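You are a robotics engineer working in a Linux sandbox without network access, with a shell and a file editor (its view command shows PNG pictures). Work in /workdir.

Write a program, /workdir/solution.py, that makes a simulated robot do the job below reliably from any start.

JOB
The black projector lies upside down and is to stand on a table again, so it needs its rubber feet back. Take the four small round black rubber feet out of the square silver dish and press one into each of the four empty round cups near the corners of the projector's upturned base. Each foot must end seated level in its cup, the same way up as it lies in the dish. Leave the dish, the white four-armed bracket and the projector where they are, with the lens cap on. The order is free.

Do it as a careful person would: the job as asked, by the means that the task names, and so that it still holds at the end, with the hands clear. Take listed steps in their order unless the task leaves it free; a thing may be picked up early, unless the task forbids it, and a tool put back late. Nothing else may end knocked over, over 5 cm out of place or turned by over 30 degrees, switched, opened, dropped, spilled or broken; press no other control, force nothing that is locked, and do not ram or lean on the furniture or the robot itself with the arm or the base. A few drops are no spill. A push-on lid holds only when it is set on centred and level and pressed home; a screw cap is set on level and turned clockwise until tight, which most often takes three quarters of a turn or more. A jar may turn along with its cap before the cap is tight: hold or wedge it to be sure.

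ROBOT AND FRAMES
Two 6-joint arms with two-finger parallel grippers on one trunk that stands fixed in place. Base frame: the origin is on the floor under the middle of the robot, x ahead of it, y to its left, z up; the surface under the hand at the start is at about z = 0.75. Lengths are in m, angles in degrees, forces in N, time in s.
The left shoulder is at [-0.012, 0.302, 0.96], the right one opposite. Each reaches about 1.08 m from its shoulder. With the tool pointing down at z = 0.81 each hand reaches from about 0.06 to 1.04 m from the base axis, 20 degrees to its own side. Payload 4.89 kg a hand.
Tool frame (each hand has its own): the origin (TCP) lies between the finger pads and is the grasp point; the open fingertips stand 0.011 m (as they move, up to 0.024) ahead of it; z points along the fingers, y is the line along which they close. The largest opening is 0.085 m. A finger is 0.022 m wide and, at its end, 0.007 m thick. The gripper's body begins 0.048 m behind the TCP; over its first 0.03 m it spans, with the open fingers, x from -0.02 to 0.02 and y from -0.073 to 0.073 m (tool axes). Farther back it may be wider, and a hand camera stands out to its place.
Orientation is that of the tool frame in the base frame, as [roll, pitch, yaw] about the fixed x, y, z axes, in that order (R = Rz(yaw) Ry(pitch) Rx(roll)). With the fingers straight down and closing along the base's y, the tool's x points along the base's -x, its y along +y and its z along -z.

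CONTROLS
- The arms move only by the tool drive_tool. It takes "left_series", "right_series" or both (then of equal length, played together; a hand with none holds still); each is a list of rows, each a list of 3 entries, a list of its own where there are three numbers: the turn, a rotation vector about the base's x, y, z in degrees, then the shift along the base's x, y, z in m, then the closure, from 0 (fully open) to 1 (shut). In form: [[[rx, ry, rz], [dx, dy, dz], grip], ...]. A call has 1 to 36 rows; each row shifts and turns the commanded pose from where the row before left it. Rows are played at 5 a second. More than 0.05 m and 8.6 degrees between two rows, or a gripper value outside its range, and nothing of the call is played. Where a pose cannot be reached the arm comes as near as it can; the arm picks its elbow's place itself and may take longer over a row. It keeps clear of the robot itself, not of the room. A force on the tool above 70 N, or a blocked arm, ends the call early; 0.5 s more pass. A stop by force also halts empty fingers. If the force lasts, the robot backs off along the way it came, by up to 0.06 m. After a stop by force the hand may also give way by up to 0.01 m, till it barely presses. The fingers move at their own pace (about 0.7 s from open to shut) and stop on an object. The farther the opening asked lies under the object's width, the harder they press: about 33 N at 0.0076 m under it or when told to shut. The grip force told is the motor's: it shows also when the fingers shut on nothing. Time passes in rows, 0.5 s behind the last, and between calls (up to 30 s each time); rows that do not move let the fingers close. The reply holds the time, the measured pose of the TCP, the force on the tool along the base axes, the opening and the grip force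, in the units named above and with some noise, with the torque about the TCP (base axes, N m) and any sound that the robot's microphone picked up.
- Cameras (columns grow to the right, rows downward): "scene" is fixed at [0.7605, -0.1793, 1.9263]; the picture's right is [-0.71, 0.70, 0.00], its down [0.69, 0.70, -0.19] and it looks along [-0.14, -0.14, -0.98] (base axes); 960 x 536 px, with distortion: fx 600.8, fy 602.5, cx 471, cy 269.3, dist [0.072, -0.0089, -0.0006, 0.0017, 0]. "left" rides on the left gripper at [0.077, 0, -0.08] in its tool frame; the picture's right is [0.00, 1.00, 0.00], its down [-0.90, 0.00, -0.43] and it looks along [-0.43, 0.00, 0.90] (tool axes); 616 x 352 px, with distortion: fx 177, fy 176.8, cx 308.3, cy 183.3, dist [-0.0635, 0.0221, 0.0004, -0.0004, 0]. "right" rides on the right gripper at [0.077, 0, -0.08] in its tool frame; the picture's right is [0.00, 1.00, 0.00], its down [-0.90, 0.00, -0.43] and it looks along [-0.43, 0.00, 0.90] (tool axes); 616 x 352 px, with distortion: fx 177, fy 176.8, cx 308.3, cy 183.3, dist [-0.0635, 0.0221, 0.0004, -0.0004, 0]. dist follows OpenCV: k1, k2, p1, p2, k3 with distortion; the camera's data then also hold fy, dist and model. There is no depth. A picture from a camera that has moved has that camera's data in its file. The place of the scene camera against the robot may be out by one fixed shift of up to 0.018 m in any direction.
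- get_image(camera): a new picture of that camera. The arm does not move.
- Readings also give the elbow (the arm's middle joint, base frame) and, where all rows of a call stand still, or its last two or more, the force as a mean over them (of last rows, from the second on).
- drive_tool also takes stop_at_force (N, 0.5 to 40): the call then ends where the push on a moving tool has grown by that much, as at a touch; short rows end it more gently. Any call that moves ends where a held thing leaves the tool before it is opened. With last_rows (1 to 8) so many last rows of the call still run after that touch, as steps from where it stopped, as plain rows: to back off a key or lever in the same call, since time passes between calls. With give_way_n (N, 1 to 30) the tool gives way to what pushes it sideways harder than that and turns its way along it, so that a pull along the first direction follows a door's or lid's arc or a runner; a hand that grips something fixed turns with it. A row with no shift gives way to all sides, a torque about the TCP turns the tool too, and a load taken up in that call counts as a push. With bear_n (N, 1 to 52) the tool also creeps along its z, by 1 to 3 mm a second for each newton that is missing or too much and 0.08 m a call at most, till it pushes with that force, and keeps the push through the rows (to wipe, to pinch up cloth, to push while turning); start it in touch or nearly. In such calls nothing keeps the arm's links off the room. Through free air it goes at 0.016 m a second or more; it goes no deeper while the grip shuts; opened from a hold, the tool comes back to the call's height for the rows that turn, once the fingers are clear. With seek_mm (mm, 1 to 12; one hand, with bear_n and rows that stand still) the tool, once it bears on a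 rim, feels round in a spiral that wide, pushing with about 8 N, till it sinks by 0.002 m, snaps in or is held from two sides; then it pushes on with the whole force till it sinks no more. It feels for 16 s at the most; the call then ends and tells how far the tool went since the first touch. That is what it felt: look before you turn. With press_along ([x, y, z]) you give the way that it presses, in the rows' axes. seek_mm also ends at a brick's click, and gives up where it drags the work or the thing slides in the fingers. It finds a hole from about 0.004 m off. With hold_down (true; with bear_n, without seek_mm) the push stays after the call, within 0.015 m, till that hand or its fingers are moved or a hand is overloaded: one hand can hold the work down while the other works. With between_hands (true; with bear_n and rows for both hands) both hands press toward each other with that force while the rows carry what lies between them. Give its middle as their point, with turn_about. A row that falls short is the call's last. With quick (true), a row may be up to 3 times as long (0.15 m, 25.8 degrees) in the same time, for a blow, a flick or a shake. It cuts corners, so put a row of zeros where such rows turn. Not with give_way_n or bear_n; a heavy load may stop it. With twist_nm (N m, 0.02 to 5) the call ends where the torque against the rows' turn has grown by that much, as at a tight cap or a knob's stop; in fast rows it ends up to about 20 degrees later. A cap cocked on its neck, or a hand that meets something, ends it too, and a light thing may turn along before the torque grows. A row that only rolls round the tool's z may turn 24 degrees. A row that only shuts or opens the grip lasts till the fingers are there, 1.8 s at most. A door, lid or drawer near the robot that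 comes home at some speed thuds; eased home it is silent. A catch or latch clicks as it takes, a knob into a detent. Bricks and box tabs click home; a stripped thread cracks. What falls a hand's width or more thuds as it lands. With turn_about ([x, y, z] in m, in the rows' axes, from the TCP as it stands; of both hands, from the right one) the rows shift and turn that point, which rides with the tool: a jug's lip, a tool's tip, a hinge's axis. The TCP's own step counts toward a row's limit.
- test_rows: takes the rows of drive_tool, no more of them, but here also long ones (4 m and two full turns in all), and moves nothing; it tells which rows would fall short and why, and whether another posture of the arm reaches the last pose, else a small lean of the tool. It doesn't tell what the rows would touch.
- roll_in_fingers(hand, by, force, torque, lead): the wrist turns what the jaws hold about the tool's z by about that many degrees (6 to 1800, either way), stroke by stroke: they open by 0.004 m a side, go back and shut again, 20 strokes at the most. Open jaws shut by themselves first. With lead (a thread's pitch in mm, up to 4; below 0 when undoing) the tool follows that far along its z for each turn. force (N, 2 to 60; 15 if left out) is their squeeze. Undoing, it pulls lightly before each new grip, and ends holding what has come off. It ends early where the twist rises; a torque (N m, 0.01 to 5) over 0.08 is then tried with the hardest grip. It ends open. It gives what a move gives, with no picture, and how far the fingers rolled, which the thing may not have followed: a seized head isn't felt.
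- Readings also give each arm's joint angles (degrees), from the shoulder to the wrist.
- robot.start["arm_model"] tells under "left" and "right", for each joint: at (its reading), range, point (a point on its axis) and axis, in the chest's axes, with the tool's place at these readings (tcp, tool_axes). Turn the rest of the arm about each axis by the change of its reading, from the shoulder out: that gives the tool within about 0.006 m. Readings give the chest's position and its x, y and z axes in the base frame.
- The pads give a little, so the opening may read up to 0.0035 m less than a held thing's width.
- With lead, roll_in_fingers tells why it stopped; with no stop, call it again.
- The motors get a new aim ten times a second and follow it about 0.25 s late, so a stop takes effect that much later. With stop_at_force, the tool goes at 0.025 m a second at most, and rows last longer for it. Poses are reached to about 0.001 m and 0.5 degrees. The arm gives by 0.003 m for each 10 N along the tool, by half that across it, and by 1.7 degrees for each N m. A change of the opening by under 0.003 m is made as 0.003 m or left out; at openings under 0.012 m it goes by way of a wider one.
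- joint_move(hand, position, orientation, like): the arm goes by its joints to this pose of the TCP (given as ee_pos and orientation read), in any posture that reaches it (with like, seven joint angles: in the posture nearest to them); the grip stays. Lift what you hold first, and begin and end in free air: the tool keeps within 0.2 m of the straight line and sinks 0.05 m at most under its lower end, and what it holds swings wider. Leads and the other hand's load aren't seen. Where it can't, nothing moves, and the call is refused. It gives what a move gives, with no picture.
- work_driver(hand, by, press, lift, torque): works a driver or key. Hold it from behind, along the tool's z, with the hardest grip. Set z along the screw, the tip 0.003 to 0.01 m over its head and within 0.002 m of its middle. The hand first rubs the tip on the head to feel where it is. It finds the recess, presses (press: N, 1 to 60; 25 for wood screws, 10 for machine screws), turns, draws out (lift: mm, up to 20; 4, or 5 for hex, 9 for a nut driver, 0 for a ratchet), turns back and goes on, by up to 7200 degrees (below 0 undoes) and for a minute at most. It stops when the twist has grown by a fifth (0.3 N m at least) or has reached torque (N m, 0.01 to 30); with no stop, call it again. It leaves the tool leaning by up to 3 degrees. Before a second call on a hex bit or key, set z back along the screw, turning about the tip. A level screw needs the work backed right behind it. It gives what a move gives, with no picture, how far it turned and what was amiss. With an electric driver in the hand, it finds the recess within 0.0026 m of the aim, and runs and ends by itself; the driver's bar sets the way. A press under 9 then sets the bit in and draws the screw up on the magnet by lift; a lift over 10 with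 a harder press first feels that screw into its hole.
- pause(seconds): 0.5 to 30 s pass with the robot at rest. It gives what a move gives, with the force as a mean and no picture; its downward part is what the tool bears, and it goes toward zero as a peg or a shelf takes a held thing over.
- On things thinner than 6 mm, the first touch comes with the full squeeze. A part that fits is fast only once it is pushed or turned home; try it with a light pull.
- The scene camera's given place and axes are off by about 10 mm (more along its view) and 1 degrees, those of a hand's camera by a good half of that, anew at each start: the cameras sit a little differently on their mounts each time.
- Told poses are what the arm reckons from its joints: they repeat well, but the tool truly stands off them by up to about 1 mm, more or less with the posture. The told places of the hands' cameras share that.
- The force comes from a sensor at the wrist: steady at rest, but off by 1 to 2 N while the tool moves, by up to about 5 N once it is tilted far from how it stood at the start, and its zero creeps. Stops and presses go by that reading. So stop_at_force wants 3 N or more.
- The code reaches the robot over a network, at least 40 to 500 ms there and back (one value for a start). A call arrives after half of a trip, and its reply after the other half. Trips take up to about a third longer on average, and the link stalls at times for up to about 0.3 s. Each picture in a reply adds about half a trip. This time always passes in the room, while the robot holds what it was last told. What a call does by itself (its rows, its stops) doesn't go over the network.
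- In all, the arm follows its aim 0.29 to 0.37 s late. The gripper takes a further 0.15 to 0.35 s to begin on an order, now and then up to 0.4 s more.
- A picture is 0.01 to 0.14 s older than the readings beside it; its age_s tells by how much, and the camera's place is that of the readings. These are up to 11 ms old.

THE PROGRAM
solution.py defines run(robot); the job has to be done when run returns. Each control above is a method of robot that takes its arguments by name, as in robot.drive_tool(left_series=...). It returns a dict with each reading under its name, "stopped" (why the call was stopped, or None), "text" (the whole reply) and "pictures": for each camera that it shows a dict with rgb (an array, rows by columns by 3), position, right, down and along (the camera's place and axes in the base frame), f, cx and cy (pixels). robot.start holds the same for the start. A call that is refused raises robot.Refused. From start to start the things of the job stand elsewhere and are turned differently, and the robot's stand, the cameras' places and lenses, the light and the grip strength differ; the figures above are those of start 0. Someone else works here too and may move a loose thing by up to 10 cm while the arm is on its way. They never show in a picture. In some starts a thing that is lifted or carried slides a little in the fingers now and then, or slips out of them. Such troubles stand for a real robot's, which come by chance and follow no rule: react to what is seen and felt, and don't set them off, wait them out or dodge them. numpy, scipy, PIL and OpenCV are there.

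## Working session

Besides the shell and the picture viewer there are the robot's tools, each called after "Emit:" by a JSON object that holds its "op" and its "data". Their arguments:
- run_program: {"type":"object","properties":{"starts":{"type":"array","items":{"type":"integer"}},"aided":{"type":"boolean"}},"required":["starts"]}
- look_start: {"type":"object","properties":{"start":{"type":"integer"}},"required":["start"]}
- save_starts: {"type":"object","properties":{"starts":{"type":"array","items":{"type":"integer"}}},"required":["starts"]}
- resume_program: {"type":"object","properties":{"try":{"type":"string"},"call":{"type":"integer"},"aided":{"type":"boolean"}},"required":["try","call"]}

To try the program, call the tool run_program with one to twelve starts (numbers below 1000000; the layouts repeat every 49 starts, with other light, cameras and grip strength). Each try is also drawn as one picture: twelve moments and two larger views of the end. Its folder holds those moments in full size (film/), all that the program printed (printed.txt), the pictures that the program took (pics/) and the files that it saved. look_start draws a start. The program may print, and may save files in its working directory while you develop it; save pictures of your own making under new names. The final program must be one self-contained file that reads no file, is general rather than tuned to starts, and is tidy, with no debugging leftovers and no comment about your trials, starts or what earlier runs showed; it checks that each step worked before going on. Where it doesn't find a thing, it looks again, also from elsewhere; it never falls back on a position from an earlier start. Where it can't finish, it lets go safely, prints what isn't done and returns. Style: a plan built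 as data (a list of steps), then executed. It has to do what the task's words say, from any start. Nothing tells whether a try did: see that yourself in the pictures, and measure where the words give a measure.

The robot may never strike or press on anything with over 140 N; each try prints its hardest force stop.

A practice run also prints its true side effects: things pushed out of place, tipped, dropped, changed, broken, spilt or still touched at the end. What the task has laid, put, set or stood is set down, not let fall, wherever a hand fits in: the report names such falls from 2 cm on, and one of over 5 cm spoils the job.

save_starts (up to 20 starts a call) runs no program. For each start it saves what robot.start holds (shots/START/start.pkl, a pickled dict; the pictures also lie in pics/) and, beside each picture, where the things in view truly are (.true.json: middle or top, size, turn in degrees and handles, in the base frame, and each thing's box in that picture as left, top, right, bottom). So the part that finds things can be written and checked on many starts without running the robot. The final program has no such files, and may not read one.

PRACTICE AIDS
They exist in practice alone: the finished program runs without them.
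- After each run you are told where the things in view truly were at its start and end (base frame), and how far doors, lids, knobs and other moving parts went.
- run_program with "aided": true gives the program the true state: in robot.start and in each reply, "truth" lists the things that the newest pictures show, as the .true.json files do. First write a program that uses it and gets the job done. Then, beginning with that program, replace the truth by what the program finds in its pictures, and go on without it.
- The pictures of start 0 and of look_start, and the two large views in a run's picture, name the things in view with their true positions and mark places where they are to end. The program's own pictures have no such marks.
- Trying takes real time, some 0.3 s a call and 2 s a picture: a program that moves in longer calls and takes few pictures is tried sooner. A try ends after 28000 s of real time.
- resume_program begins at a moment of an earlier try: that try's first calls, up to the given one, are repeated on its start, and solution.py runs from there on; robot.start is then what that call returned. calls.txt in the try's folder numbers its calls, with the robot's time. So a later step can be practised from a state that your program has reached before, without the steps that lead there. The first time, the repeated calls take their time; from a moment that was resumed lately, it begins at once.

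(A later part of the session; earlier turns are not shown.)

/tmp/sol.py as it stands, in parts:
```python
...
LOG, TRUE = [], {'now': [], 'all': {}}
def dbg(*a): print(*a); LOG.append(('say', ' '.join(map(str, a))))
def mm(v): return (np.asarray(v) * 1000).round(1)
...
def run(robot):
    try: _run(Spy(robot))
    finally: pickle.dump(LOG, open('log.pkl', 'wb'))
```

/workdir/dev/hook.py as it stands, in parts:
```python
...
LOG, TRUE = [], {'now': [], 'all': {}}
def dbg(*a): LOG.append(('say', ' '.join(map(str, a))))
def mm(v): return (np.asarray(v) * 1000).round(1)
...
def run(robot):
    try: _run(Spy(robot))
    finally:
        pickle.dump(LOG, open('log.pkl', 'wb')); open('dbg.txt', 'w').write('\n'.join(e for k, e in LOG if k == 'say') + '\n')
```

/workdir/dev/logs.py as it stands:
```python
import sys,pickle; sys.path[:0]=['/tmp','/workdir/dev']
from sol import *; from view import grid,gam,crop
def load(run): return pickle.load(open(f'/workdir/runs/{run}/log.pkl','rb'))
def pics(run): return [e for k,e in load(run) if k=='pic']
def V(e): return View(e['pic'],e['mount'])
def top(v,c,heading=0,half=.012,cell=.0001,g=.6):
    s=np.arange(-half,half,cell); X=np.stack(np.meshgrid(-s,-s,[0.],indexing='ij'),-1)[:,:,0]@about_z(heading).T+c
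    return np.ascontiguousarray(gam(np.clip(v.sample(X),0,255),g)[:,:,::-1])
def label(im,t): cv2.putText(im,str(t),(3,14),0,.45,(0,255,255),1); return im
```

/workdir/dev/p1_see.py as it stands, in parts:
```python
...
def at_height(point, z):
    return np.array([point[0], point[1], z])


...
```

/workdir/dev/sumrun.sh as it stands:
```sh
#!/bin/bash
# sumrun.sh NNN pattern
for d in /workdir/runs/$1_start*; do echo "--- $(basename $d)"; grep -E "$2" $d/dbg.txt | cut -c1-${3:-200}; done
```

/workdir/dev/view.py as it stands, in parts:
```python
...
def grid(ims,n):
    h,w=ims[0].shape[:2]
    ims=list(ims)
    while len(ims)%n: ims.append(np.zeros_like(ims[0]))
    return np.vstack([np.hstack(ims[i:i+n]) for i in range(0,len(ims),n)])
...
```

Emit:
{"op": "run_program", "data": {"starts": [0,1,2,3,4,5], "aided": true}}

```text
start 0: the program ran to its end; ended at 446 s after 309 calls; force stops 0; side effects: none; picture: runs/015_start0/film.png
truly, at the start (base frame, m): rubber foot middle [0.548, -0.118, 0.756], turned -90.0 degrees; lens side rear foot cup top [0.538, -0.472, 0.865], turned -171.0 degrees; rubber foot middle [0.512, -0.118, 0.756], turned -90.0 degrees; lens side front foot cup top [0.514, -0.315, 0.865], turned -171.0 degrees; rubber foot middle [0.548, -0.082, 0.756], turned -90.0 degrees; vent side rear foot cup top [0.764, -0.437, 0.865], turned -171.0 degrees; rubber foot middle [0.512, -0.082, 0.756], turned -90.0 degrees; vent side front foot cup top [0.74, -0.28, 0.865], turned -171.0 degrees; screw dish middle [0.53, -0.1, 0.756], turned -90.0 degrees; projector middle [0.636, -0.359, 0.81], turned -171.0 degrees; lens cap middle [0.532, -0.218, 0.822], turned -171.0 degrees; ceiling bracket middle [1.156, -0.34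, 0.775], turned -90.0 degrees; tilt foot middle [0.606, -0.267, 0.857], turned -171.0 degrees; focus ring middle [0.533, -0.228, 0.822], turned to 20.0 degrees (shut 0.0, open 120.0)
truly, at the end (base frame, m): rubber foot middle [0.538, -0.472, 0.868], turned -91.0 degrees; lens side rear foot cup top [0.538, -0.472, 0.865], turned -171.0 degrees; rubber foot middle [0.514, -0.315, 0.868], turned -84.0 degrees; lens side front foot cup top [0.514, -0.315, 0.865], turned -171.0 degrees; rubber foot middle [0.718, -0.307, 0.862], turned 149.0 degrees; vent side rear foot cup top [0.764, -0.437, 0.865], turned -171.0 degrees; rubber foot middle [0.74, -0.28, 0.868], turned 118.0 degrees; vent side front foot cup top [0.74, -0.28, 0.865], turned -171.0 degrees; screw dish middle [0.53, -0.1, 0.756], turned -90.0 degrees; projector middle [0.636, -0.359, 0.81], turned -171.0 degrees; lens cap middle [0.532, -0.218, 0.822], turned -171.0 degrees; ceiling bracket middle [1.156, -0.34, 0.775], turned -90.0 degrees
truly, parts that move: focus ring turns from 0 (shut) to 120 (open) degrees: 20 at the start, 20 to 20 on the way, 20 at the end
.9] vs guess [-0.   0.1] 6.2 1.0
  held ([-0.6, 0.2, -0.1], 0) 14.6
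  try 0 0 [-0.3 -0.1] over rim -0.0 ([-1.0, 0.6, 0.4], 0)
  released ([0.0, 0.0, 3.0], 0)
  pressed 43.2 [ 0.4 -0.2  4.6] [-6.   3.9 43.4]
  height 11.4 11.2 ([0.0, 0.0, 3.0], 0)
== vent side rear 246.6
share r 0.18 cup 30/40 dish 180; l 0.16 cup 12/40 dish 30;
projector ([0.7, 0.9], -0.1)
  cup [0.7, 1.1] vs guess [ 0.1 -0.7] 3.4 1.0
  cup [0.9, 0.9] vs guess [ 0.3 -0.9] 3.3 1.0
  cup [0.8, 0.9] vs guess [ 0.1 -0.8] 3.4 1.0
  level 0.5 local [-0.   0.8]
overview 0.55 ([4.0, 0.0], 84.0) None
projector ([0.9, 1.4], -0.2)
foot 2 [0.1, 0.5, 0.3] 4.9 0.98 cost 0.14
grip floor -0.0 up 0.5 foot at [-0.4  0.   2. ] 0.0104 20.9
held [-0.1  0.3  2. ] 0.48 true ([0.0, 0.2, 2.1], 0)
carry low 42.5 high 288.8 124.1 via [-0.105 -0.018]
STOP stopped in row 30 (right hand): the held thing left the tool; the commanded pose is now the measured one [-2.   2.2  0.4] []
TROUBLE carry the right arm stopped: stopped in row 30 (right hand): the held thing left the tool; the commanded pose is now the measured one at [ 0.7356 -0.3219  0.8774] [-0.1034 -0.0205] 0.0056
[([0.538, -0.472, 0.868], 0), ([0.514, -0.315, 0.868], 0), ([0.548, -0.082, 0.756], 0), ([0.718, -0.307, 0.862], 0)]
[([0.538, -0.472, 0.868], 0), ([0.514, -0.315, 0.868], 0), ([0.548, -0.082, 0.756], 0), ([0.718, -0.307, 0.862], 0)]
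[([0.538, -0.472, 0.868], 0), ([0.514, -0.315, 0.868], 0), ([0.548, -0.082, 0.756], 0), ([0.718, -0.307, 0.862], 0)]
[([0.538, -0.472, 0.868], 0), ([0.514, -0.315, 0.868], 0), ([0.548, -0.082, 0.756], 0), ([0.718, -0.307, 0.862], 0)]
== vent side front 330.4
share r 0.14 cup 30/40 dish 150;
projector ([0.6, 0.6], -0.1)
  cup [0.4, 0.8] vs guess [ 0.4 -0.5] 3.4 1.0
  cup [0.3, 0.7] vs guess [ 0.4 -0.7] 3.3 1.0
  cup [0.4, 0.8] vs guess [ 0.4 -0.6] 3.4 1.0
  level 0.3 local [-0.3  0.6]
overview 0.51 ([6.0, 0.0], 0.0) None
projector ([1.0, 1.3], -0.2)
foot 1 [0.0, 0.3, 0.3] 5.0 1.0 cost 0.16
grip floor -0.1 up 0.6 foot at [-0.2  0.2  2. ] 0.0104 20.1
held [-0.9  0.4  2. ] 0.6 true ([-0.3, 0.6, 1.8], 1)
carry low 46.9 high 214.4 41.5 via [-0.0525 -0.045 ]
  cup [0.4, 0.8] vs guess [-0.   0.1] 3.4 1.0
  held ([-0.8, -1.1, 1.2], 2) 15.5
  try 0 0 [ 0.1 -0.2] over rim 0.9 ([-0.4, 0.0, 1.8], 2)
  try 1 0 [-0.1 -0.1] over rim 1.0 ([-0.5, -0.8, 1.7], 2)
  try -1 0 [-0.2 -0. ] over rim -0.0 ([-0.4, -0.3, 1.7], 2)
  released ([0.0, 0.0, 3.0], 0)
  pressed 44.8 [ 0.3 -0.   4.5] [-5.2  3.3 43.1]
  height 11.4 11.3 ([0.0, 0.0, 3.0], 0)

start 1: the program ran to its end; ended at 407 s after 284 calls; force stops 0; side effects: none; picture: runs/015_start1/film.png
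truly, at the start (base frame, m): rubber foot middle [0.598, -0.068, 0.756], turned -90.0 degrees; lens side rear foot cup top [0.747, 0.387, 0.865], turned -3.0 degrees; rubber foot middle [0.562, -0.068, 0.756], turned -90.0 degrees; lens side front foot cup top [0.738, 0.228, 0.865], turned -3.0 degrees; rubber foot middle [0.598, -0.032, 0.756], turned -90.0 degrees; vent side rear foot cup top [0.518, 0.399, 0.865], turned -3.0 degrees; rubber foot middle [0.562, -0.032, 0.756], turned -90.0 degrees; vent side front foot cup top [0.51, 0.24, 0.865], turned -3.0 degrees; screw dish middle [0.58, -0.05, 0.756], turned -90.0 degrees; projector middle [0.627, 0.297, 0.81], turned -3.0 degrees; lens cap middle [0.701, 0.137, 0.822], turned -3.0 degrees; ceiling bracket middle [1.206, -0.29, 0.775], turned -90.0 degrees; dust filter middle [0.487, 0.334, 0.817], turned -3.0 degrees; tilt foot middle [0.638, 0.2, 0.857], turned -3.0 degrees; focus ring middle [0.701, 0.147, 0.822], turned to 20.0 degrees (shut 0.0, open 120.0)
truly, at the end (base frame, m): rubber foot middle [0.747, 0.387, 0.868], turned 16.0 degrees; lens side rear foot cup top [0.747, 0.387, 0.865], turned -3.0 degrees; rubber foot middle [0.738, 0.229, 0.868], turned 5.0 degrees; lens side front foot cup top [0.738, 0.228, 0.865], turned -3.0 degrees; rubber foot middle [0.518, 0.399, 0.868], turned -75.0 degrees; vent side rear foot cup top [0.518, 0.399, 0.865], turned -3.0 degrees; rubber foot middle [0.51, 0.24, 0.868], turned -95.0 degrees; vent side front foot cup top [0.51, 0.24, 0.865], turned -3.0 degrees; screw dish middle [0.58, -0.05, 0.756], turned -90.0 degrees; projector middle [0.627, 0.297, 0.81], turned -3.0 degrees; lens cap middle [0.701, 0.137, 0.822], turned -3.0 degrees; ceiling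 bracket middle [1.206, -0.29, 0.775], turned -90.0 degrees; dust filter middle [0.487, 0.334, 0.817], turned -3.0 degrees
truly, parts that move: focus ring turns from 0 (shut) to 120 (open) degrees: 20 at the start, 20 to 20 on the way, 20 at the end; console power button slides from 0 (shut) to 2 (open) mm: -0 at the start, -0 to -0 on the way, -0 at the end
 0)
== lens side front 135.1
share l 0.13 cup 30/40 dish 100; l 0.23 cup 120/40 dish 100; l 0.21 cup 120/40 dish 100;
projector ([0.4, -0.6], 0.2)
  cup [0.2, 1.2] vs guess [-0.5  1.2] 3.5 1.0
  cup [0.4, 1.1] vs guess [-0.3  1.1] 3.4 1.0
  cup [0.2, 0.8] vs guess [-0.4  0.8] 3.5 1.0
  level -0.1 local [-0.5  1.1]
overview 0.45 ([-2.0, 0.0], 0.0) None
projector ([0.8, -0.2], 0.2)
foot 3 [-0.3, 0.7, 0.3] 4.9 1.0 cost 0.13
grip floor -0.2 up 0.4 foot at [-0.2  0.   2.3] 0.0105 27.5
held [ 0.1 -0.4  2.3] 0.58 true ([0.0, 0.8, 2.3], 0)
carry low 73.2 high 283.8 74.4 via [ 0.0263 -0.018 ]
  cup [0.3, 1.2] vs guess [0.  0.1] 3.6 1.0
  held ([0.1, -0.3, 2.9], 0) 27.6
  try 0 0 [-0.1 -0. ] over rim -0.1 ([0.1, -0.2, 2.2], 0)
  released ([0.0, 1.0, 3.0], 0)
  pressed 43.0 [0.3 0.5 3.7] [-7.1  1.2 40.6]
  height 11.0 11.1 ([0.0, 1.0, 3.0], 0)
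== vent side rear 224.1
share l 0.23 cup 120/40 dish 100; l 0.21 cup 120/40 dish 100;
projector ([1.1, -0.2], 0.2)
  cup [0.0, -0.2] vs guess [-0.3  0.5] 3.5 1.0
  cup [-0.2, -0.1] vs guess [-0.6  0.6] 3.5 1.0
  cup [0.0, -0.1] vs guess [-0.4  0.6] 3.5 1.0
  level -0.1 local [-0.4  0.6]
overview 0.44 ([-2.0, 0.0], 0.0) None
projector ([0.6, -0.3], 0.2)
foot 2 [-0.0, 0.8, 0.3] 4.8 0.94 cost 0.13
grip floor -0.2 up 0.3 foot at [ 0.4 -0.3  2.4] 0.01 27.9
held [ 0.3 -0.1  2.4] 0.6 true ([0.8, 0.5, 2.9], 0)
carry low 40.7 high 277.1 138.3 via [-0.0788 -0.018 ]
  cup [-0.2, -0.2] vs guess [-0.2 -0.1] 3.6 1.0
  held ([0.2, 0.7, 2.7], 0) 27.5
  try 0 0 [-0.6 -0.2] over rim 0.3 ([0.8, 0.1, 2.8], 0)
  released ([0.0, 0.0, 3.0], 0)
  pressed 51.4 [0.5 0.4 4.1] [-8.4 -0.7 50.6]
  height 11.4 11.4 ([0.0, 0.0, 3.0], 0)
== vent side front 310.3
share l 0.21 cup 120/40 dish 100;
projector ([0.7, -0.3], 0.2)
  cup [-0.1, -0.9] vs guess [-0.4 -0.4] 4.9 0.65
  cup [-0.5, 0.7] vs guess [-0.7  1.2] 6.1 0.88
  cup [-0.4, 0.6] vs guess [-0.6  1.1] 3.6 1.0
  cup [-0.5, 0.8] vs guess [-0.7  1.3] 3.5 1.0
  level -0.1 local [-0.8  1.1]
overview 0.45 ([-2.0, 0.0], 0.0) None
projector ([0.6, -0.1], 0.2)
foot 1 [-0.4, 0.5, 0.3] 4.9 1.0 cost 0.13
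grip floor -0.3 up 0.3 foot at [0.1 0.3 2.5] 0.0105 28.3
held [-0.4 -0.4  2.5] 0.56 true ([-0.1, 0.8, 2.8], 0)
carry low 72.4 high 280.5 32.5 via [-0.0787 -0.018 ]
  cup [-0.4, 0.8] vs guess [0.1 0.1] 3.6 1.0
  held ([-0.3, 0.1, 2.7], 1) 28.6
  try 0 0 [0.  0.3] over rim 0.2 ([-0.4, 0.5, 2.9], 1)
  released ([0.0, 0.0, 3.0], 0)
  pressed 51.1 [ 0.7 -0.6  4. ] [-9.1 -1.5 50.3]
  height 11.3 11.5 ([0.0, 0.0, 3.0], 0)

start 2: the program ran to its end; ended at 458 s after 295 calls; force stops 0; side effects: none; picture: runs/015_start2/film.png
truly, at the start (base frame, m): lens side rear foot cup top [0.999, -0.106, 0.865], turned -80.0 degrees; lens side front foot cup top [0.843, -0.134, 0.865], turned -80.0 degrees; vent side rear foot cup top [0.96, 0.119, 0.865], turned -80.0 degrees; vent side front foot cup top [0.804, 0.092, 0.865], turned -80.0 degrees; screw dish middle [0.53, -0.05, 0.756], turned -90.0 degrees; projector middle [0.885, -0.01, 0.81], turned -80.0 degrees; lens cap middle [0.746, -0.117, 0.822], turned -80.0 degrees; ceiling bracket middle [1.156, -0.29, 0.775], turned -90.0 degrees; focus ring middle [0.755, -0.116, 0.822], turned to 20.0 degrees (shut 0.0, open 120.0); tilt foot middle [0.793, -0.042, 0.857], turned -80.0 degrees; cross-head screwdriver middle [0.925, -0.436, 0.761], turned 85.0 degrees
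truly, at the end (base frame, m): rubber foot middle [0.998, -0.107, 0.868], turned 136.0 degrees; lens side rear foot cup top [0.999, -0.107, 0.865], turned -80.0 degrees; rubber foot middle [0.843, -0.134, 0.868], turned 138.0 degrees; lens side front foot cup top [0.843, -0.134, 0.865], turned -80.0 degrees; rubber foot middle [0.96, 0.119, 0.868], turned -46.0 degrees; vent side rear foot cup top [0.96, 0.119, 0.865], turned -80.0 degrees; rubber foot middle [0.804, 0.092, 0.868], turned -39.0 degrees; vent side front foot cup top [0.804, 0.092, 0.865], turned -80.0 degrees; screw dish middle [0.53, -0.05, 0.756], turned -90.0 degrees; projector middle [0.885, -0.01, 0.81], turned -80.0 degrees; lens cap middle [0.746, -0.117, 0.822], turned -80.0 degrees; ceiling bracket middle [1.156, -0.29, 0.775], turned -90.0 degrees
truly, parts that move: focus ring turns from 0 (shut) to 120 (open) degrees: 20 at the start, 20 to 20 on the way, 20 at the end; inner pliers handle turns from 0 (shut) to 172 (open) degrees: -0 at the start, -0 to -0 on the way, -0 at the end; first bracket arm slides from -46 (shut) to 24 (open) mm: -0 at the start, -0 to -0 on the way, -0 at the end; second bracket arm slides from -48 (shut) to 22 (open) mm: 0 at the start, 0 to 0 on the way, 0 at the end; console power button slides from 0 (shut) to 2 (open) mm: -0 at the start, -0 to -0 on the way, -0 at the end
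 4.0], 9)
  pressed 42.3 [ 0.2 -0.3  4.6] [-3.3  0.1 43.1]
  height 10.9 11.0 ([-1.0, -1.0, 3.0], 0)
== lens side front 169.3
share r 0.11 cup 12/40 dish 120; l 0.11 cup 12/40 dish 45; r 0.11 cup 12/40 dish 120;
projector ([-1.1, -1.7], -0.1)
  cup [-0.4, -0.4] vs guess [1.  0.9] 3.3 1.0
  cup [-0.1, -0.4] vs guess [1.3 0.9] 3.3 1.0
  cup [-0.4, -0.4] vs guess [1.  0.9] 3.3 1.0
  level 0.5 local [-0.7  1.2]
overview 0.43 ([-2.0, 2.0], 0.0) ([-2.1, -1.3], 0.0)
foot 2 [-0.8, -0.6, 0.3] 4.8 1.0 cost 0.11
grip floor 0.7 up 0.1 foot at [ 0.1 -0.3  1.7] 0.01 26.4
held [-0.   1.4  1.7] 0.35 true ([-0.8, -0.3, 1.3], 0)
carry low 84.9 high 246.1 0.0 via [ 0.1232 -0.0848]
  cup [-0.3, -0.3] vs guess [0.  0.1] 3.3 1.0
  held ([0.1, 0.8, 1.2], 0) 23.1
  try 0 0 [ 0.3 -0.3] over rim -0.1 ([0.2, 0.4, 0.6], 0)
  released ([0.0, 0.0, 3.0], 0)
  pressed 42.5 [ 1.  -0.6  4.6] [-3.1  0.4 42.9]
  height 11.0 11.0 ([0.0, 0.0, 3.0], 0)
== vent side rear 256.3
share l 0.11 cup 12/40 dish 45; r 0.11 cup 12/40 dish 120;
projector ([-2.5, -0.2], -0.0)
  cup [-0.7, 0.2] vs guess [2.1 0.1] 3.4 1.0
  cup [-0.4, 0.3] vs guess [2.4 0.1] 3.4 1.0
  cup [-0.3, 0.4] vs guess [2.5 0.2] 3.4 1.0
  level 0.4 local [0.3 2.4]
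overview 0.42 ([-4.0, 2.0], 84.0) ([-4.3, -1.0], -0.5)
foot 2 [-0.5, 0.2, 0.3] 5.0 0.92 cost 0.09
grip floor 0.2 up 0.4 foot at [0.1 0.3 1.9] 0.01 26.9
held [0.3 0.1 1.9] 0.65 true ([0.2, -0.2, 2.1], 0)
carry low 119.1 high 238.3 87.3 via [-0.0787  0.009 ]
  cup [-0.4, 0.2] vs guess [-0.1 -0.1] 3.4 1.0
  held ([0.3, -0.4, 1.8], 0) 26.4
  try 0 0 [0.1 0.2] over rim -0.1 ([0.6, -0.3, 0.7], 0)
  released ([0.0, 0.0, 3.0], 0)
  pressed 43.6 [-0.3  0.4  4.4] [-5.  -0.4 47.2]
  height 11.2 11.2 ([0.0, 0.0, 3.0], 0)
== vent side front 350.4
share l 0.11 cup 12/40 dish 45;
projector ([-1.7, -1.0], -0.1)
  cup [-0.6, -0.1] vs guess [1.6 0.8] 3.4 1.0
  cup [-0.6, -0.3] vs guess [1.6 0.6] 3.4 1.0
  cup [-0.5, -0.0] vs guess [1.7 0.9] 3.3 1.0
  level 0.3 local [-0.6  1.7]
overview 0.42 ([-4.0, 0.0], 84.0) ([-4.8, -1.0], -0.5)
foot 1 [-0.4, -0.1, 0.3] 4.9 0.98 cost 0.11
grip floor 0.3 up 0.3 foot at [-0.2 -0.3  1.9] 0.0104 26.7
held [-0.6 -0.2  1.9] 0.58 true ([-0.3, 0.1, 1.8], 0)
carry low 105.2 high 168.4 0.0 via [-0.133  -0.0786]
  cup [-0.8, -0.1] vs guess [-0.1 -0. ] 3.3 1.0
  held ([0.0, 0.6, 2.5], 0) 27.2
  try 0 0 [-0.  -0.3] over rim 0.0 ([-0.2, 0.7, 2.6], 0)
  released ([0.0, 0.0, 3.0], 0)
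  pressed 42.9 [ 0.2 -0.6  4.6] [-6.   0.2 46.5]
  height 11.3 11.3 ([0.0, 0.0, 3.0], 0)

start 3: the program ran to its end; ended at 482 s after 294 calls; force stops 0; side effects: none; picture: runs/015_start3/film.png
truly, at the start (base frame, m): rubber foot middle [0.598, -0.018, 0.756], turned -90.0 degrees; lens side rear foot cup top [0.934, -0.148, 0.865], turned -81.0 degrees; rubber foot middle [0.562, -0.018, 0.756], turned -90.0 degrees; lens side front foot cup top [0.777, -0.173, 0.865], turned -81.0 degrees; rubber foot middle [0.598, 0.018, 0.756], turned -90.0 degrees; vent side rear foot cup top [0.899, 0.078, 0.865], turned -81.0 degrees; rubber foot middle [0.562, 0.018, 0.756], turned -90.0 degrees; vent side front foot cup top [0.742, 0.054, 0.865], turned -81.0 degrees; screw dish middle [0.58, 0.0, 0.756], turned -90.0 degrees; projector middle [0.821, -0.05, 0.81], turned -81.0 degrees; lens cap middle [0.68, -0.154, 0.822], turned -81.0 degrees; ceiling bracket middle [1.206, -0.24, 0.775], turned -90.0 degrees; focus ring middle [0.69, -0.153, 0.822], turned to 20.0 degrees (shut 0.0, open 120.0); tilt foot middle [0.729, -0.08, 0.857], turned -81.0 degrees
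truly, at the end (base frame, m): rubber foot middle [0.934, -0.149, 0.868], turned -120.0 degrees; lens side rear foot cup top [0.934, -0.148, 0.865], turned -81.0 degrees; rubber foot middle [0.778, -0.173, 0.868], turned -142.0 degrees; lens side front foot cup top [0.777, -0.173, 0.865], turned -81.0 degrees; rubber foot middle [0.899, 0.078, 0.868], turned -128.0 degrees; vent side rear foot cup top [0.899, 0.078, 0.865], turned -81.0 degrees; rubber foot middle [0.742, 0.053, 0.868], turned -100.0 degrees; vent side front foot cup top [0.742, 0.054, 0.865], turned -81.0 degrees; screw dish middle [0.58, 0.0, 0.756], turned -90.0 degrees; projector middle [0.821, -0.05, 0.81], turned -81.0 degrees; lens cap middle [0.68, -0.154, 0.822], turned -81.0 degrees; ceiling bracket middle [1.206, -0.24, 0.775], turned -90.0 degrees
truly, parts that move: focus ring turns from 0 (shut) to 120 (open) degrees: 20 at the start, 20 to 20 on the way, 20 at the end; inner pliers handle turns from 0 (shut) to 172 (open) degrees: -0 at the start, -0 to -0 on the way, -0 at the end; outer pliers handle turns from 0 (shut) to 172 (open) degrees: -0 at the start, -0 to -0 on the way, -0 at the end; console power button slides from 0 (shut) to 2 (open) mm: -0 at the start, -0 to -0 on the way, -0 at the end
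.0, -1.0, 4.0], 12)
  pressed 43.6 [ 0.4 -0.3  4.7] [-3.4 -1.  44.6]
  height 11.1 11.0 ([0.0, -1.0, 3.0], 0)
== lens side front 145.1
share r 0.13 cup 12/40 dish 30; r 0.15 cup 12/40 dish 30; r 0.13 cup 12/40 dish 30;
projector ([0.2, -0.5], 0.1)
  cup [1.0, 0.2] vs guess [0.7 0.7] 3.5 1.0
  cup [1.0, 0.1] vs guess [0.7 0.6] 3.4 1.0
  cup [0.8, 0.2] vs guess [0.6 0.6] 3.5 1.0
  level 0.5 local [-0.5  0.8]
overview 0.43 ([-3.0, 0.0], 0.0) ([1.7, -0.1], -0.0)
foot 3 [0.5, -0.6, 0.3] 4.9 0.96 cost 0.11
grip floor 0.3 up 0.4 foot at [-0.4  0.2  1.8] 0.0104 25.5
held [-0.2  0.6  1.8] 0.4 true ([-0.8, 0.5, 2.4], 0)
carry low 24.8 high 297.6 140.4 via [0.0525 0.036 ]
  cup [1.0, 0.2] vs guess [0. 0.] 3.4 1.0
  held ([-0.0, -0.3, 1.8], 1) 25.3
  try 0 0 [-0.1 -0.1] over rim -0.0 ([-0.2, -0.1, 2.5], 1)
  released ([1.0, 0.0, 3.0], 8)
  pressed 43.3 [ 0.8 -0.4  4.7] [-4.1 -1.3 44.6]
  height 11.3 11.0 ([1.0, 0.0, 3.0], 0)
== vent side rear 248.3
share r 0.15 cup 12/40 dish 30; r 0.13 cup 12/40 dish 30;
projector ([0.2, -0.4], -0.0)
  cup [0.5, -0.4] vs guess [ 1.3 -0. ] 3.5 0.98
  cup [0.6, -0.6] vs guess [ 1.4 -0.2] 3.6 1.0
  cup [0.6, -0.5] vs guess [ 1.4 -0.1] 3.4 1.0
  level 0.6 local [0.4 1.4]
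overview 0.44 ([0.0, 2.0], 0.0) ([1.5, -0.2], 0.1)
foot 2 [1.1, -0.5, 0.3] 5.1 1.0 cost 0.13
grip floor 0.3 up 0.5 foot at [-0.4 -0.   1.7] 0.0104 24.9
held [-0.9  0.5  1.7] 0.23 true ([-0.1, 0.5, 1.7], 1)
carry low 24.2 high 290.0 14.4 via [-0.105  0.063]
  cup [0.5, -0.5] vs guess [-0.1  0. ] 3.5 1.0
  held ([-0.8, 0.4, 1.6], 1) 24.9
  try 0 0 [ 0.3 -0.1] over rim -0.0 ([-0.5, 0.2, 1.4], 1)
  released ([1.0, 0.0, 4.0], 13)
  pressed 44.5 [ 0.2 -0.5  4.6] [-7.8 -3.7 45.8]
  height 11.2 11.1 ([0.0, 0.0, 3.0], 0)
== vent side front 358.1
share r 0.12 cup 12/40 dish 30;
projector ([0.2, -0.3], -0.0)
  cup [0.8, -0.6] vs guess [1.5 0.4] 3.4 0.98
  cup [0.8, -0.8] vs guess [1.5 0.2] 3.5 1.0
  cup [0.8, -0.6] vs guess [1.5 0.4] 3.6 1.0
  level 0.6 local [-0.1  1.5]
overview 0.47 ([-2.0, 0.0], 78.0) ([1.3, 0.2], 0.0)
foot 1 [1.1, 0.1, 0.3] 4.9 0.98 cost 0.14
grip floor 0.3 up 0.5 foot at [-0.2 -0.1  1.7] 0.0104 25.4
held [0.1 0.7 1.7] 0.33 true ([-0.2, -0.0, 2.0], 0)
carry low 21.0 high 115.5 0.0 via [-0.0993 -0.081 ]
  cup [1.1, -0.7] vs guess [ 0.3 -0.2] 3.4 1.0
  held ([-0.2, 0.0, 1.6], 0) 25.2
  try 0 0 [-0.4 -0.4] over rim -0.2 ([0.4, -0.1, 1.6], 0)
  released ([0.0, -1.0, 4.0], 12)
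  pressed 44.1 [ 0.8 -0.4  4.6] [-7.1 -3.7 45.7]
  height 11.3 11.2 ([0.0, -1.0, 3.0], 0)

start 4: the program ran to its end; ended at 402 s after 286 calls; force stops 0; side effects: none; picture: runs/015_start4/film.png
truly, at the start (base frame, m): lens side rear foot cup top [0.529, -0.453, 0.865], turned -164.0 degrees; lens side front foot cup top [0.486, -0.301, 0.865], turned -164.0 degrees; vent side rear foot cup top [0.749, -0.391, 0.865], turned -164.0 degrees; vent side front foot cup top [0.706, -0.238, 0.865], turned -164.0 degrees; screw dish middle [0.53, -0.05, 0.756], turned -90.0 degrees; projector middle [0.613, -0.33, 0.81], turned -164.0 degrees; lens cap middle [0.492, -0.203, 0.822], turned -164.0 degrees; ceiling bracket middle [1.156, -0.29, 0.775], turned -90.0 degrees; tilt foot middle [0.572, -0.242, 0.857], turned -164.0 degrees; focus ring middle [0.495, -0.212, 0.822], turned to 20.0 degrees (shut 0.0, open 120.0); dust filter middle [0.758, -0.319, 0.817], turned -164.0 degrees
truly, at the end (base frame, m): lens side rear foot cup top [0.529, -0.453, 0.865], turned -164.0 degrees; rubber foot middle [0.486, -0.301, 0.868], turned -118.0 degrees; lens side front foot cup top [0.486, -0.301, 0.865], turned -164.0 degrees; vent side rear foot cup top [0.749, -0.391, 0.865], turned -164.0 degrees; rubber foot middle [0.706, -0.239, 0.868], turned 142.0 degrees; vent side front foot cup top [0.706, -0.238, 0.865], turned -164.0 degrees; screw dish middle [0.528, -0.056, 0.756], turned -90.0 degrees; projector middle [0.613, -0.33, 0.81], turned -164.0 degrees; lens cap middle [0.492, -0.203, 0.822], turned -164.0 degrees; ceiling bracket middle [1.156, -0.29, 0.775], turned -90.0 degrees
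truly, parts that move: focus ring turns from 0 (shut) to 120 (open) degrees: 20 at the start, 20 to 20 on the way, 20 at the end; outer pliers handle turns from 0 (shut) to 172 (open) degrees: -0 at the start, -0 to -0 on the way, -0 at the end; inner pliers handle turns from 0 (shut) to 172 (open) degrees: -0 at the start, -0 to -0 on the way, -0 at the end
4 49.7]
  height 11.3 11.5 ([1.0, 0.0, 3.0], 0)
== lens side front 131.5
share r 0.24 cup 120/40 dish 120; r 0.14 cup 30/40 dish 120; r 0.17 cup 45/40 dish 120;
projector ([0.2, 0.0], 0.0)
  cup [0.6, -0.6] vs guess [ 0.8 -0.4] 6.2 0.81
  cup [1.1, -0.6] vs guess [ 1.3 -0.5] 6.3 0.88
  cup [0.9, -0.7] vs guess [ 1.1 -0.6] 6.5 0.94
  level 0.5 local [-0.9  0.8]
overview 0.52 ([-3.0, -0.0], 0.0) None
projector ([0.2, 0.1], -0.5)
foot 3 [1.5, -1.0, 0.3] 4.9 0.98 cost 0.11
grip floor 0.6 up 0.0 foot at [ 0.  -0.3  1.9] 0.0099 25.8
held [-0.5 -2.1  1.9] 0.23 true ([1.5, 0.0, 1.6], 1)
carry low 40.1 high 220.3 75.1 via [ 0.0262 -0.045 ]
  cup [0.8, -1.0] vs guess [-0.1 -0.3] 6.5 0.94
  held ([1.5, 0.6, 2.0], 0) 25.6
  try 0 0 [ 0.1 -0. ] over rim 0.0 ([1.9, 0.2, 2.5], 0)
  released ([-1.0, 0.0, 4.0], 10)
  pressed 50.1 [ 0.9 -0.7  4.3] [-3.7 -0.8 49.5]
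  height 11.5 11.5 ([0.0, 0.0, 3.0], 0)
== vent side rear 215.1
share r 0.14 cup 30/40 dish 120; r 0.17 cup 45/40 dish 120;
projector ([0.7, 0.4], 0.0)
  cup [0.6, -0.9] vs guess [-0.6 -1.7] 3.5 1.0
  cup [0.8, -1.6] vs guess [-0.5 -2.4] 3.4 1.0
  cup [0.4, -1.4] vs guess [-0.9 -2.2] 3.5 1.0
  level 0.8 local [1.2 1.9]
overview 0.52 ([-4.0, -0.0], 84.0) None
projector ([0.5, -0.4], 0.4)
foot 2 [1.2, 0.1, 0.3] 5.0 1.0 cost 0.14
grip floor 0.2 up 0.7 foot at [-0.2  0.3  1.6] 0.0103 26.6
held [-0.6  0.6  1.6] 0.6 true ([1.0, 0.2, 2.0], 0)
carry low 30.2 high 205.1 162.7 via [-0.0263 -0.045 ]
  cup [0.3, -1.7] vs guess [-0.3 -0.2] 3.4 1.0
  held ([0.4, 1.0, 1.7], 9) 26.5
  try 0 0 [-0.7  0.2] over rim 0.1 ([0.6, -0.1, 1.1], 9)
  released ([1.0, 0.0, 3.0], 0)
  pressed 45.1 [-0.3  0.3  5.1] [-7.2  5.3 43.9]
  height 11.5 11.3 ([1.0, 0.0, 3.0], 0)
== vent side front 308.4
share r 0.17 cup 45/40 dish 120;
projector ([0.3, -0.0], 0.1)
  cup [0.5, -1.5] vs guess [ 0.6 -1.6] 3.4 1.0
  cup [0.7, -2.2] vs guess [ 0.8 -2.2] 3.6 1.0
  cup [0.4, -2.3] vs guess [ 0.5 -2.3] 3.5 1.0
  level 0.9 local [-0.   2.3]
overview 0.53 ([-2.0, -0.0], 0.0) None
projector ([0.8, 0.4], -0.0)
foot 1 [1.2, -0.8, 0.3] 5.0 1.0 cost 0.16
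grip floor 0.3 up 0.6 foot at [0.2 0.1 1.6] 0.0103 26.1
held [-0.6  0.5  1.6] 0.56 true ([1.3, 0.4, 1.7], 0)
carry low 19.2 high 231.0 50.8 via [-0.0525 -0.018 ]
  cup [0.4, -1.9] vs guess [-0.1  0.2] 3.4 1.0
  held ([0.4, 0.4, 1.8], 0) 26.1
  try 0 0 [-0.5 -0.2] over rim 0.0 ([1.1, 0.3, 1.1], 0)
  released ([1.0, -1.0, 4.0], 13)
  pressed 45.6 [0.6 0.1 5.1] [-5.7  2.4 44.8]
  height 11.1 11.3 ([0.0, -1.0, 3.0], 0)

start 5: the program ran to its end; ended at 347 s after 252 calls; force stops 0; side effects: none; picture: runs/015_start5/film.png
truly, at the start (base frame, m): lens side rear foot cup top [0.981, 0.064, 0.865], turned -82.0 degrees; lens side front foot cup top [0.824, 0.041, 0.865], turned -82.0 degrees; vent side rear foot cup top [0.948, 0.29, 0.865], turned -82.0 degrees; vent side front foot cup top [0.791, 0.267, 0.865], turned -82.0 degrees; screw dish middle [0.53, 0.0, 0.756], turned -90.0 degrees; projector middle [0.87, 0.163, 0.81], turned -82.0 degrees; lens cap middle [0.728, 0.06, 0.822], turned -82.0 degrees; ceiling bracket middle [1.156, -0.24, 0.775], turned -90.0 degrees; tilt foot middle [0.777, 0.133, 0.857], turned -82.0 degrees; dust filter middle [0.878, 0.308, 0.817], turned -82.0 degrees; focus ring middle [0.737, 0.061, 0.822], turned to 20.0 degrees (shut 0.0, open 120.0)
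truly, at the end (base frame, m): lens side rear foot cup top [0.981, 0.064, 0.865], turned -82.0 degrees; lens side front foot cup top [0.824, 0.041, 0.865], turned -82.0 degrees; vent side rear foot cup top [0.948, 0.29, 0.865], turned -82.0 degrees; vent side front foot cup top [0.791, 0.267, 0.865], turned -82.0 degrees; screw dish middle [0.53, 0.0, 0.756], turned -90.0 degrees; projector middle [0.87, 0.163, 0.81], turned -82.0 degrees; lens cap middle [0.728, 0.06, 0.822], turned -82.0 degrees; ceiling bracket middle [1.156, -0.24, 0.775], turned -90.0 degrees
truly, parts that move: focus ring turns from 0 (shut) to 120 (open) degrees: 20 at the start, 20 to 20 on the way, 20 at the end; console power button slides from 0 (shut) to 2 (open) mm: -0 at the start, -0 to -0 on the way, -0 at the end; second bracket arm slides from -48 (shut) to 22 (open) mm: 0 at the start, 0 to 0 on the way, 0 at the end; second arm pivot turns from -60 (shut) to 40 (open) degrees: -0 at the start, -0 to -0 on the way, -0 at the end; first bracket arm slides from -46 (shut) to 24 (open) mm: -0 at the start, -0 to -0 on the way, -0 at the end; inner pliers handle turns from 0 (shut) to 172 (open) degrees: -0 at the start, -0 to -0 on the way, -0 at the end; outer pliers handle turns from 0 (shut) to 172 (open) degrees: -0 at the start, -0 to -0 on the way, -0 at the end
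2.1] 0.54 true ([-0.8, -0.9, 2.2], 1)
carry low 64.4 high 294.4 193.9 via [-0.0525 -0.045 ]
  cup [-0.2, -1.4] vs guess [-0.2 -0.2] 3.5 1.0
  held ([-0.9, 0.3, 2.0], 1) 25.2
  unsettled [-0.5 -0.4 -0. ]
  try 0 0 [0.2 0.4] over rim 0.1 ([-0.5, 0.3, 2.5], 1)
  released ([1.0, -1.0, 3.0], 0)
  pressed 43.8 [-0.6 -0.1  4.6] [-8.2  3.  44.3]
  height 11.3 11.3 ([0.0, -1.0, 3.0], 0)
== lens side front 136.5
share l 0.11 cup 12/40 dish 120; l 0.11 cup 12/40 dish 120; l 0.11 cup 12/40 dish 120;
projector ([-0.4, -2.3], 0.2)
  cup [0.2, -1.3] vs guess [0.4 1.3] 3.4 1.0
  cup [-0.1, -1.4] vs guess [0.1 1.2] 3.4 1.0
  cup [0.1, -1.0] vs guess [0.3 1.5] 3.4 1.0
  level 0.3 local [-1.2  0.5]
overview 0.42 ([0.0, 0.0], 0.0) ([2.1, -1.1], 0.1)
foot 3 [-0.0, -1.0, 0.3] 5.0 1.0 cost 0.11
grip floor 0.3 up 0.4 foot at [0.1 0.2 1.8] 0.0104 26.6
held [-0.3 -0.7  1.8] 0.56 true ([-0.7, 0.1, 2.1], 0)
carry low 89.0 high 178.1 0.0 via [ 0.0951 -0.0795]
  cup [-0.2, -1.3] vs guess [-0.3 -0.1] 3.4 1.0
  held ([-0.7, 0.5, 2.0], 0) 26.0
  try 0 0 [-0.4 -0.1] over rim -0.0 ([-0.2, 0.3, 1.7], 0)
  released ([0.0, -1.0, 3.0], 0)
  pressed 44.3 [-0.   0.1  4.5] [-8.4  2.5 45. ]
  height 11.3 11.4 ([0.0, -1.0, 3.0], 0)
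== vent side rear 216.9
share l 0.11 cup 12/40 dish 120; l 0.11 cup 12/40 dish 120;
projector ([-0.2, -2.3], 0.2)
  cup [0.2, -0.9] vs guess [-0.4  1.4] 3.4 1.0
  cup [-0.1, -1.2] vs guess [-0.7  1.1] 3.4 1.0
  cup [0.2, -0.7] vs guess [-0.4  1.6] 3.4 1.0
  level 0.5 local [-1.4 -0.2]
overview 0.42 ([2.0, 0.0], 0.0) ([2.3, -1.4], 0.1)
foot 2 [-0.3, -0.6, 0.3] 5.1 0.94 cost 0.11
  unsettled [-0.5 -0.3 -0. ]
grip floor 0.3 up 0.4 foot at [0.5 0.2 1.8] 0.0101 25.2
held [0.  0.6 1.8] 0.54 true ([0.0, -0.5, 1.8], 0)
carry low 69.6 high 382.7 68.8 via [-0.105  0.009]
  cup [-0.1, -0.9] vs guess [-0.3 -0. ] 3.5 1.0
  held ([-0.4, 0.3, 1.4], 1) 25.0
  try 0 0 [0.4 0.1] over rim 0.1 ([-0.4, -0.3, 1.4], 1)
  released ([0.0, -1.0, 4.0], 10)
  pressed 43.4 [ 0.4 -0.1  4.5] [-3.7 -0.1 44. ]
  height 11.3 11.3 ([0.0, -1.0, 3.0], 0)
== vent side front 312.4
share l 0.11 cup 12/40 dish 120;
projector ([-0.1, -2.2], 0.1)
  cup [0.5, -1.1] vs guess [0.  0.7] 3.4 1.0
  cup [0.0, -1.1] vs guess [-0.5  0.7] 3.4 1.0
  cup [0.1, -0.6] vs guess [-0.4  1.2] 3.4 1.0
  level 0.3 local [-0.7 -0.3]
overview 0.41 ([-2.0, -2.0], 0.0) ([1.9, -1.6], 0.1)
TROUBLE fetch no foot is in the dish at [0.5708 0.011  0.7834] [ 0.1059 -0.3173] 0.0187
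[([0.548, 0.018, 0.756], 0)]
[([0.548, 0.018, 0.756], 0)]
[]
[]
```

```bash
cd /workdir
python3 - <<'E'
p='/workdir/dev/hook.py'; s=open(p).read()
s=s.replace("def dbg(*a): print(*a); LOG.append(('say', ' '.join(map(str, a))))","def dbg(*a): LOG.append(('say', ' '.join(map(str, a))))")
s=s.replace("    finally: pickle.dump(LOG, open('log.pkl', 'wb'))","    finally:\n        pickle.dump(LOG, open('log.pkl', 'wb')); open('dbg.txt', 'w').write('\\n'.join(e for k, e in LOG if k == 'say') + '\\n')")
open(p,'w').write(s)
E
for d in runs/015_start*; do cp $d/printed.txt $d/dbg.txt; done; sed -i 's/printed.txt/dbg.txt/' dev/sumrun.sh
sed '/== lens side front/q' runs/015_start4/dbg.txt | cut -c1-170; dev/sumrun.sh 015 "calibrated" 170
cat > /tmp/t.py <<'E'
import sys; sys.path[:0]=['/workdir/dev']
from logs import *
ims=[]
for r in range(6):
    P=[e for e in pics(f'015_start{r}') if 'look_from_near' in e['where'] and 'fetch' in e['where']][::2]
    for e in P:
        d=[t for t in e['truth'] if t['name']=='screw dish'][0]['centre']
        ims.append(label(top(V(e),at_height(d,.7563),0,.06,.0005,1),'%d %.0f'%(r,e['clock'])))
cv2.imwrite('/tmp/a.png',grid(ims,8))
E
python3 /tmp/t.py
```

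```text
share r 0.23 cup 120/40 dish 120; r 0.26 cup 120/40 dish 120; r 0.17 cup 45/40 dish 120; r 0.17 cup 45/40 dish 120;
overview 0.48 ([-12.0, 2.0], 12.0) ([-194.6, 151.4], -152.6)
  cal 0.78 ([6.0, -2.0], 0.0) 4 0.834
  cal 0.88 ([6.0, 0.0], 0.0) 4 0.779
  cal 0.88 ([0.0, -2.0], 84.0) 3 0.784
  cal 0.85 ([0.0, -4.0], 6.0) 4 0.779
  cal 0.69 ([0.0, -2.0], 84.0) 4 0.799
  cal 0.77 ([0.0, -2.0], 0.0) 3 0.884
  cal 0.58 ([-4.0, -4.0], 0.0) 4 0.789
calibrated right 26 0.1 [  3.   -0.5 -10.6] [ 0.69  0.58 -1.32] [[0.2, -0.9, 0.5], [0.2, -0.6, 0.5], [0.4, -0.8, 0.5], [0.5, -0.5, 0.6]]
== lens side rear 41.7
share r 1.62 cup 100/40 dish 180; r 1.62 cup 100/40 dish 180; r 1.62 cup 120/40 dish 180; r 1.62 cup 120/40 dish 180;
projector ([2.8, -0.6], -0.1)
  cup [1.2, -1.5] vs guess [-1.8 -0.2] 6.3 0.96
  cup [1.6, -1.6] vs guess [-1.4 -0.3] 6.4 0.96
  cup [1.2, -1.6] vs guess [-1.7 -0.3] 6.5 0.92
  level 0.4 local [ 1.7 -0.2]
overview 0.38 ([-10.0, 4.0], 12.0) None
projector ([0.8, 0.6], 0.0)
foot 3 [1.2, -0.8, 0.3] 4.9 0.94 cost 0.11
grip floor 0.4 up 0.1 foot at [-0.1  0.1  2. ] 0.0099 25.7
held [-0.5  0.6  2. ] 0.58 true ([0.8, 0.4, 2.4], 0)
carry low 49.1 high 224.2 215.5 via [-0.0263 -0.045 ]
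  cup [1.3, -2.0] vs guess [ 0.1 -0.4] 6.5 0.94
  held ([1.1, -0.2, 2.1], 0) 25.6
  try 0 0 [-0.2 -0.3] over rim 0.3 ([1.2, -0.2, 2.3], 0)
  released ([1.0, 0.0, 3.0], 0)
  pressed 50.1 [-0.4  0.3  4.6] [-6.4  3.4 49.7]
  height 11.3 11.5 ([1.0, 0.0, 3.0], 0)
== lens side front 131.5
--- 015_start0
calibrated right 28 0.09 [ -3.4   1.4 -13.3] [-0.18  0.08  0.34] [[0.2, 0.3, -0.6], [0.3, 0.2, -0.5], [0.2, 0.3, -0.5], [0.3, 0.3, -0.2]]
calibrated left 26 0.14 [ 1.9 -3.9  9.9] [-0.5   0.04  0.18] [[0.4, -0.5, 1.1], [0.5, -0.4, 1.3], [0.4, -0.4, 1.2], [0.3, -0.4, 1.4]]
--- 015_start1
calibrated left 26 0.12 [-0.8  1.7 -6.3] [-0.54 -0.06  0.19] [[0.0, 0.5, 0.5], [-0.1, 0.4, 0.6], [-0.2, 0.5, 0.4], [-0.1, 0.5, 0.6]]
--- 015_start2
calibrated left 25 0.08 [-0.9 -0.8  1.2] [-0.42  0.43  0.09] [[-0.5, 0.1, 0.7], [-0.5, 0.2, 1.1], [-0.4, 0.2, 0.8], [-0.4, 0.1, 1.1]]
calibrated right 28 0.09 [-4.3  0.5 -0.9] [-0.58  0.19 -0.46] [[-0.6, -0.5, 0.5], [-0.7, -0.5, 0.3], [-0.6, -0.5, 0.8], [-0.6, -0.6, 0.7]]
--- 015_start3
calibrated right 27 0.12 [-4.2 -2.2  3.5] [-0.33 -0.43  0.11] [[0.8, -0.5, 0.4], [0.6, -0.5, 0.4], [0.8, -0.3, 0.6], [0.7, -0.2, 0.2]]
--- 015_start4
calibrated right 26 0.1 [  3.   -0.5 -10.6] [ 0.69  0.58 -1.32] [[0.2, -0.9, 0.5], [0.2, -0.6, 0.5], [0.4, -0.8, 0.5], [0.5, -0.5, 0.6]]
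--- 015_start5
calibrated left 19 0.08 [-0.2  4.2 -1.5] [ 0.05  0.42 -0.29] [[-0.3, -0.8, 1.3], [-0.2, -0.6, 1.6], [-0.2, -0.9, 1.9]]
```

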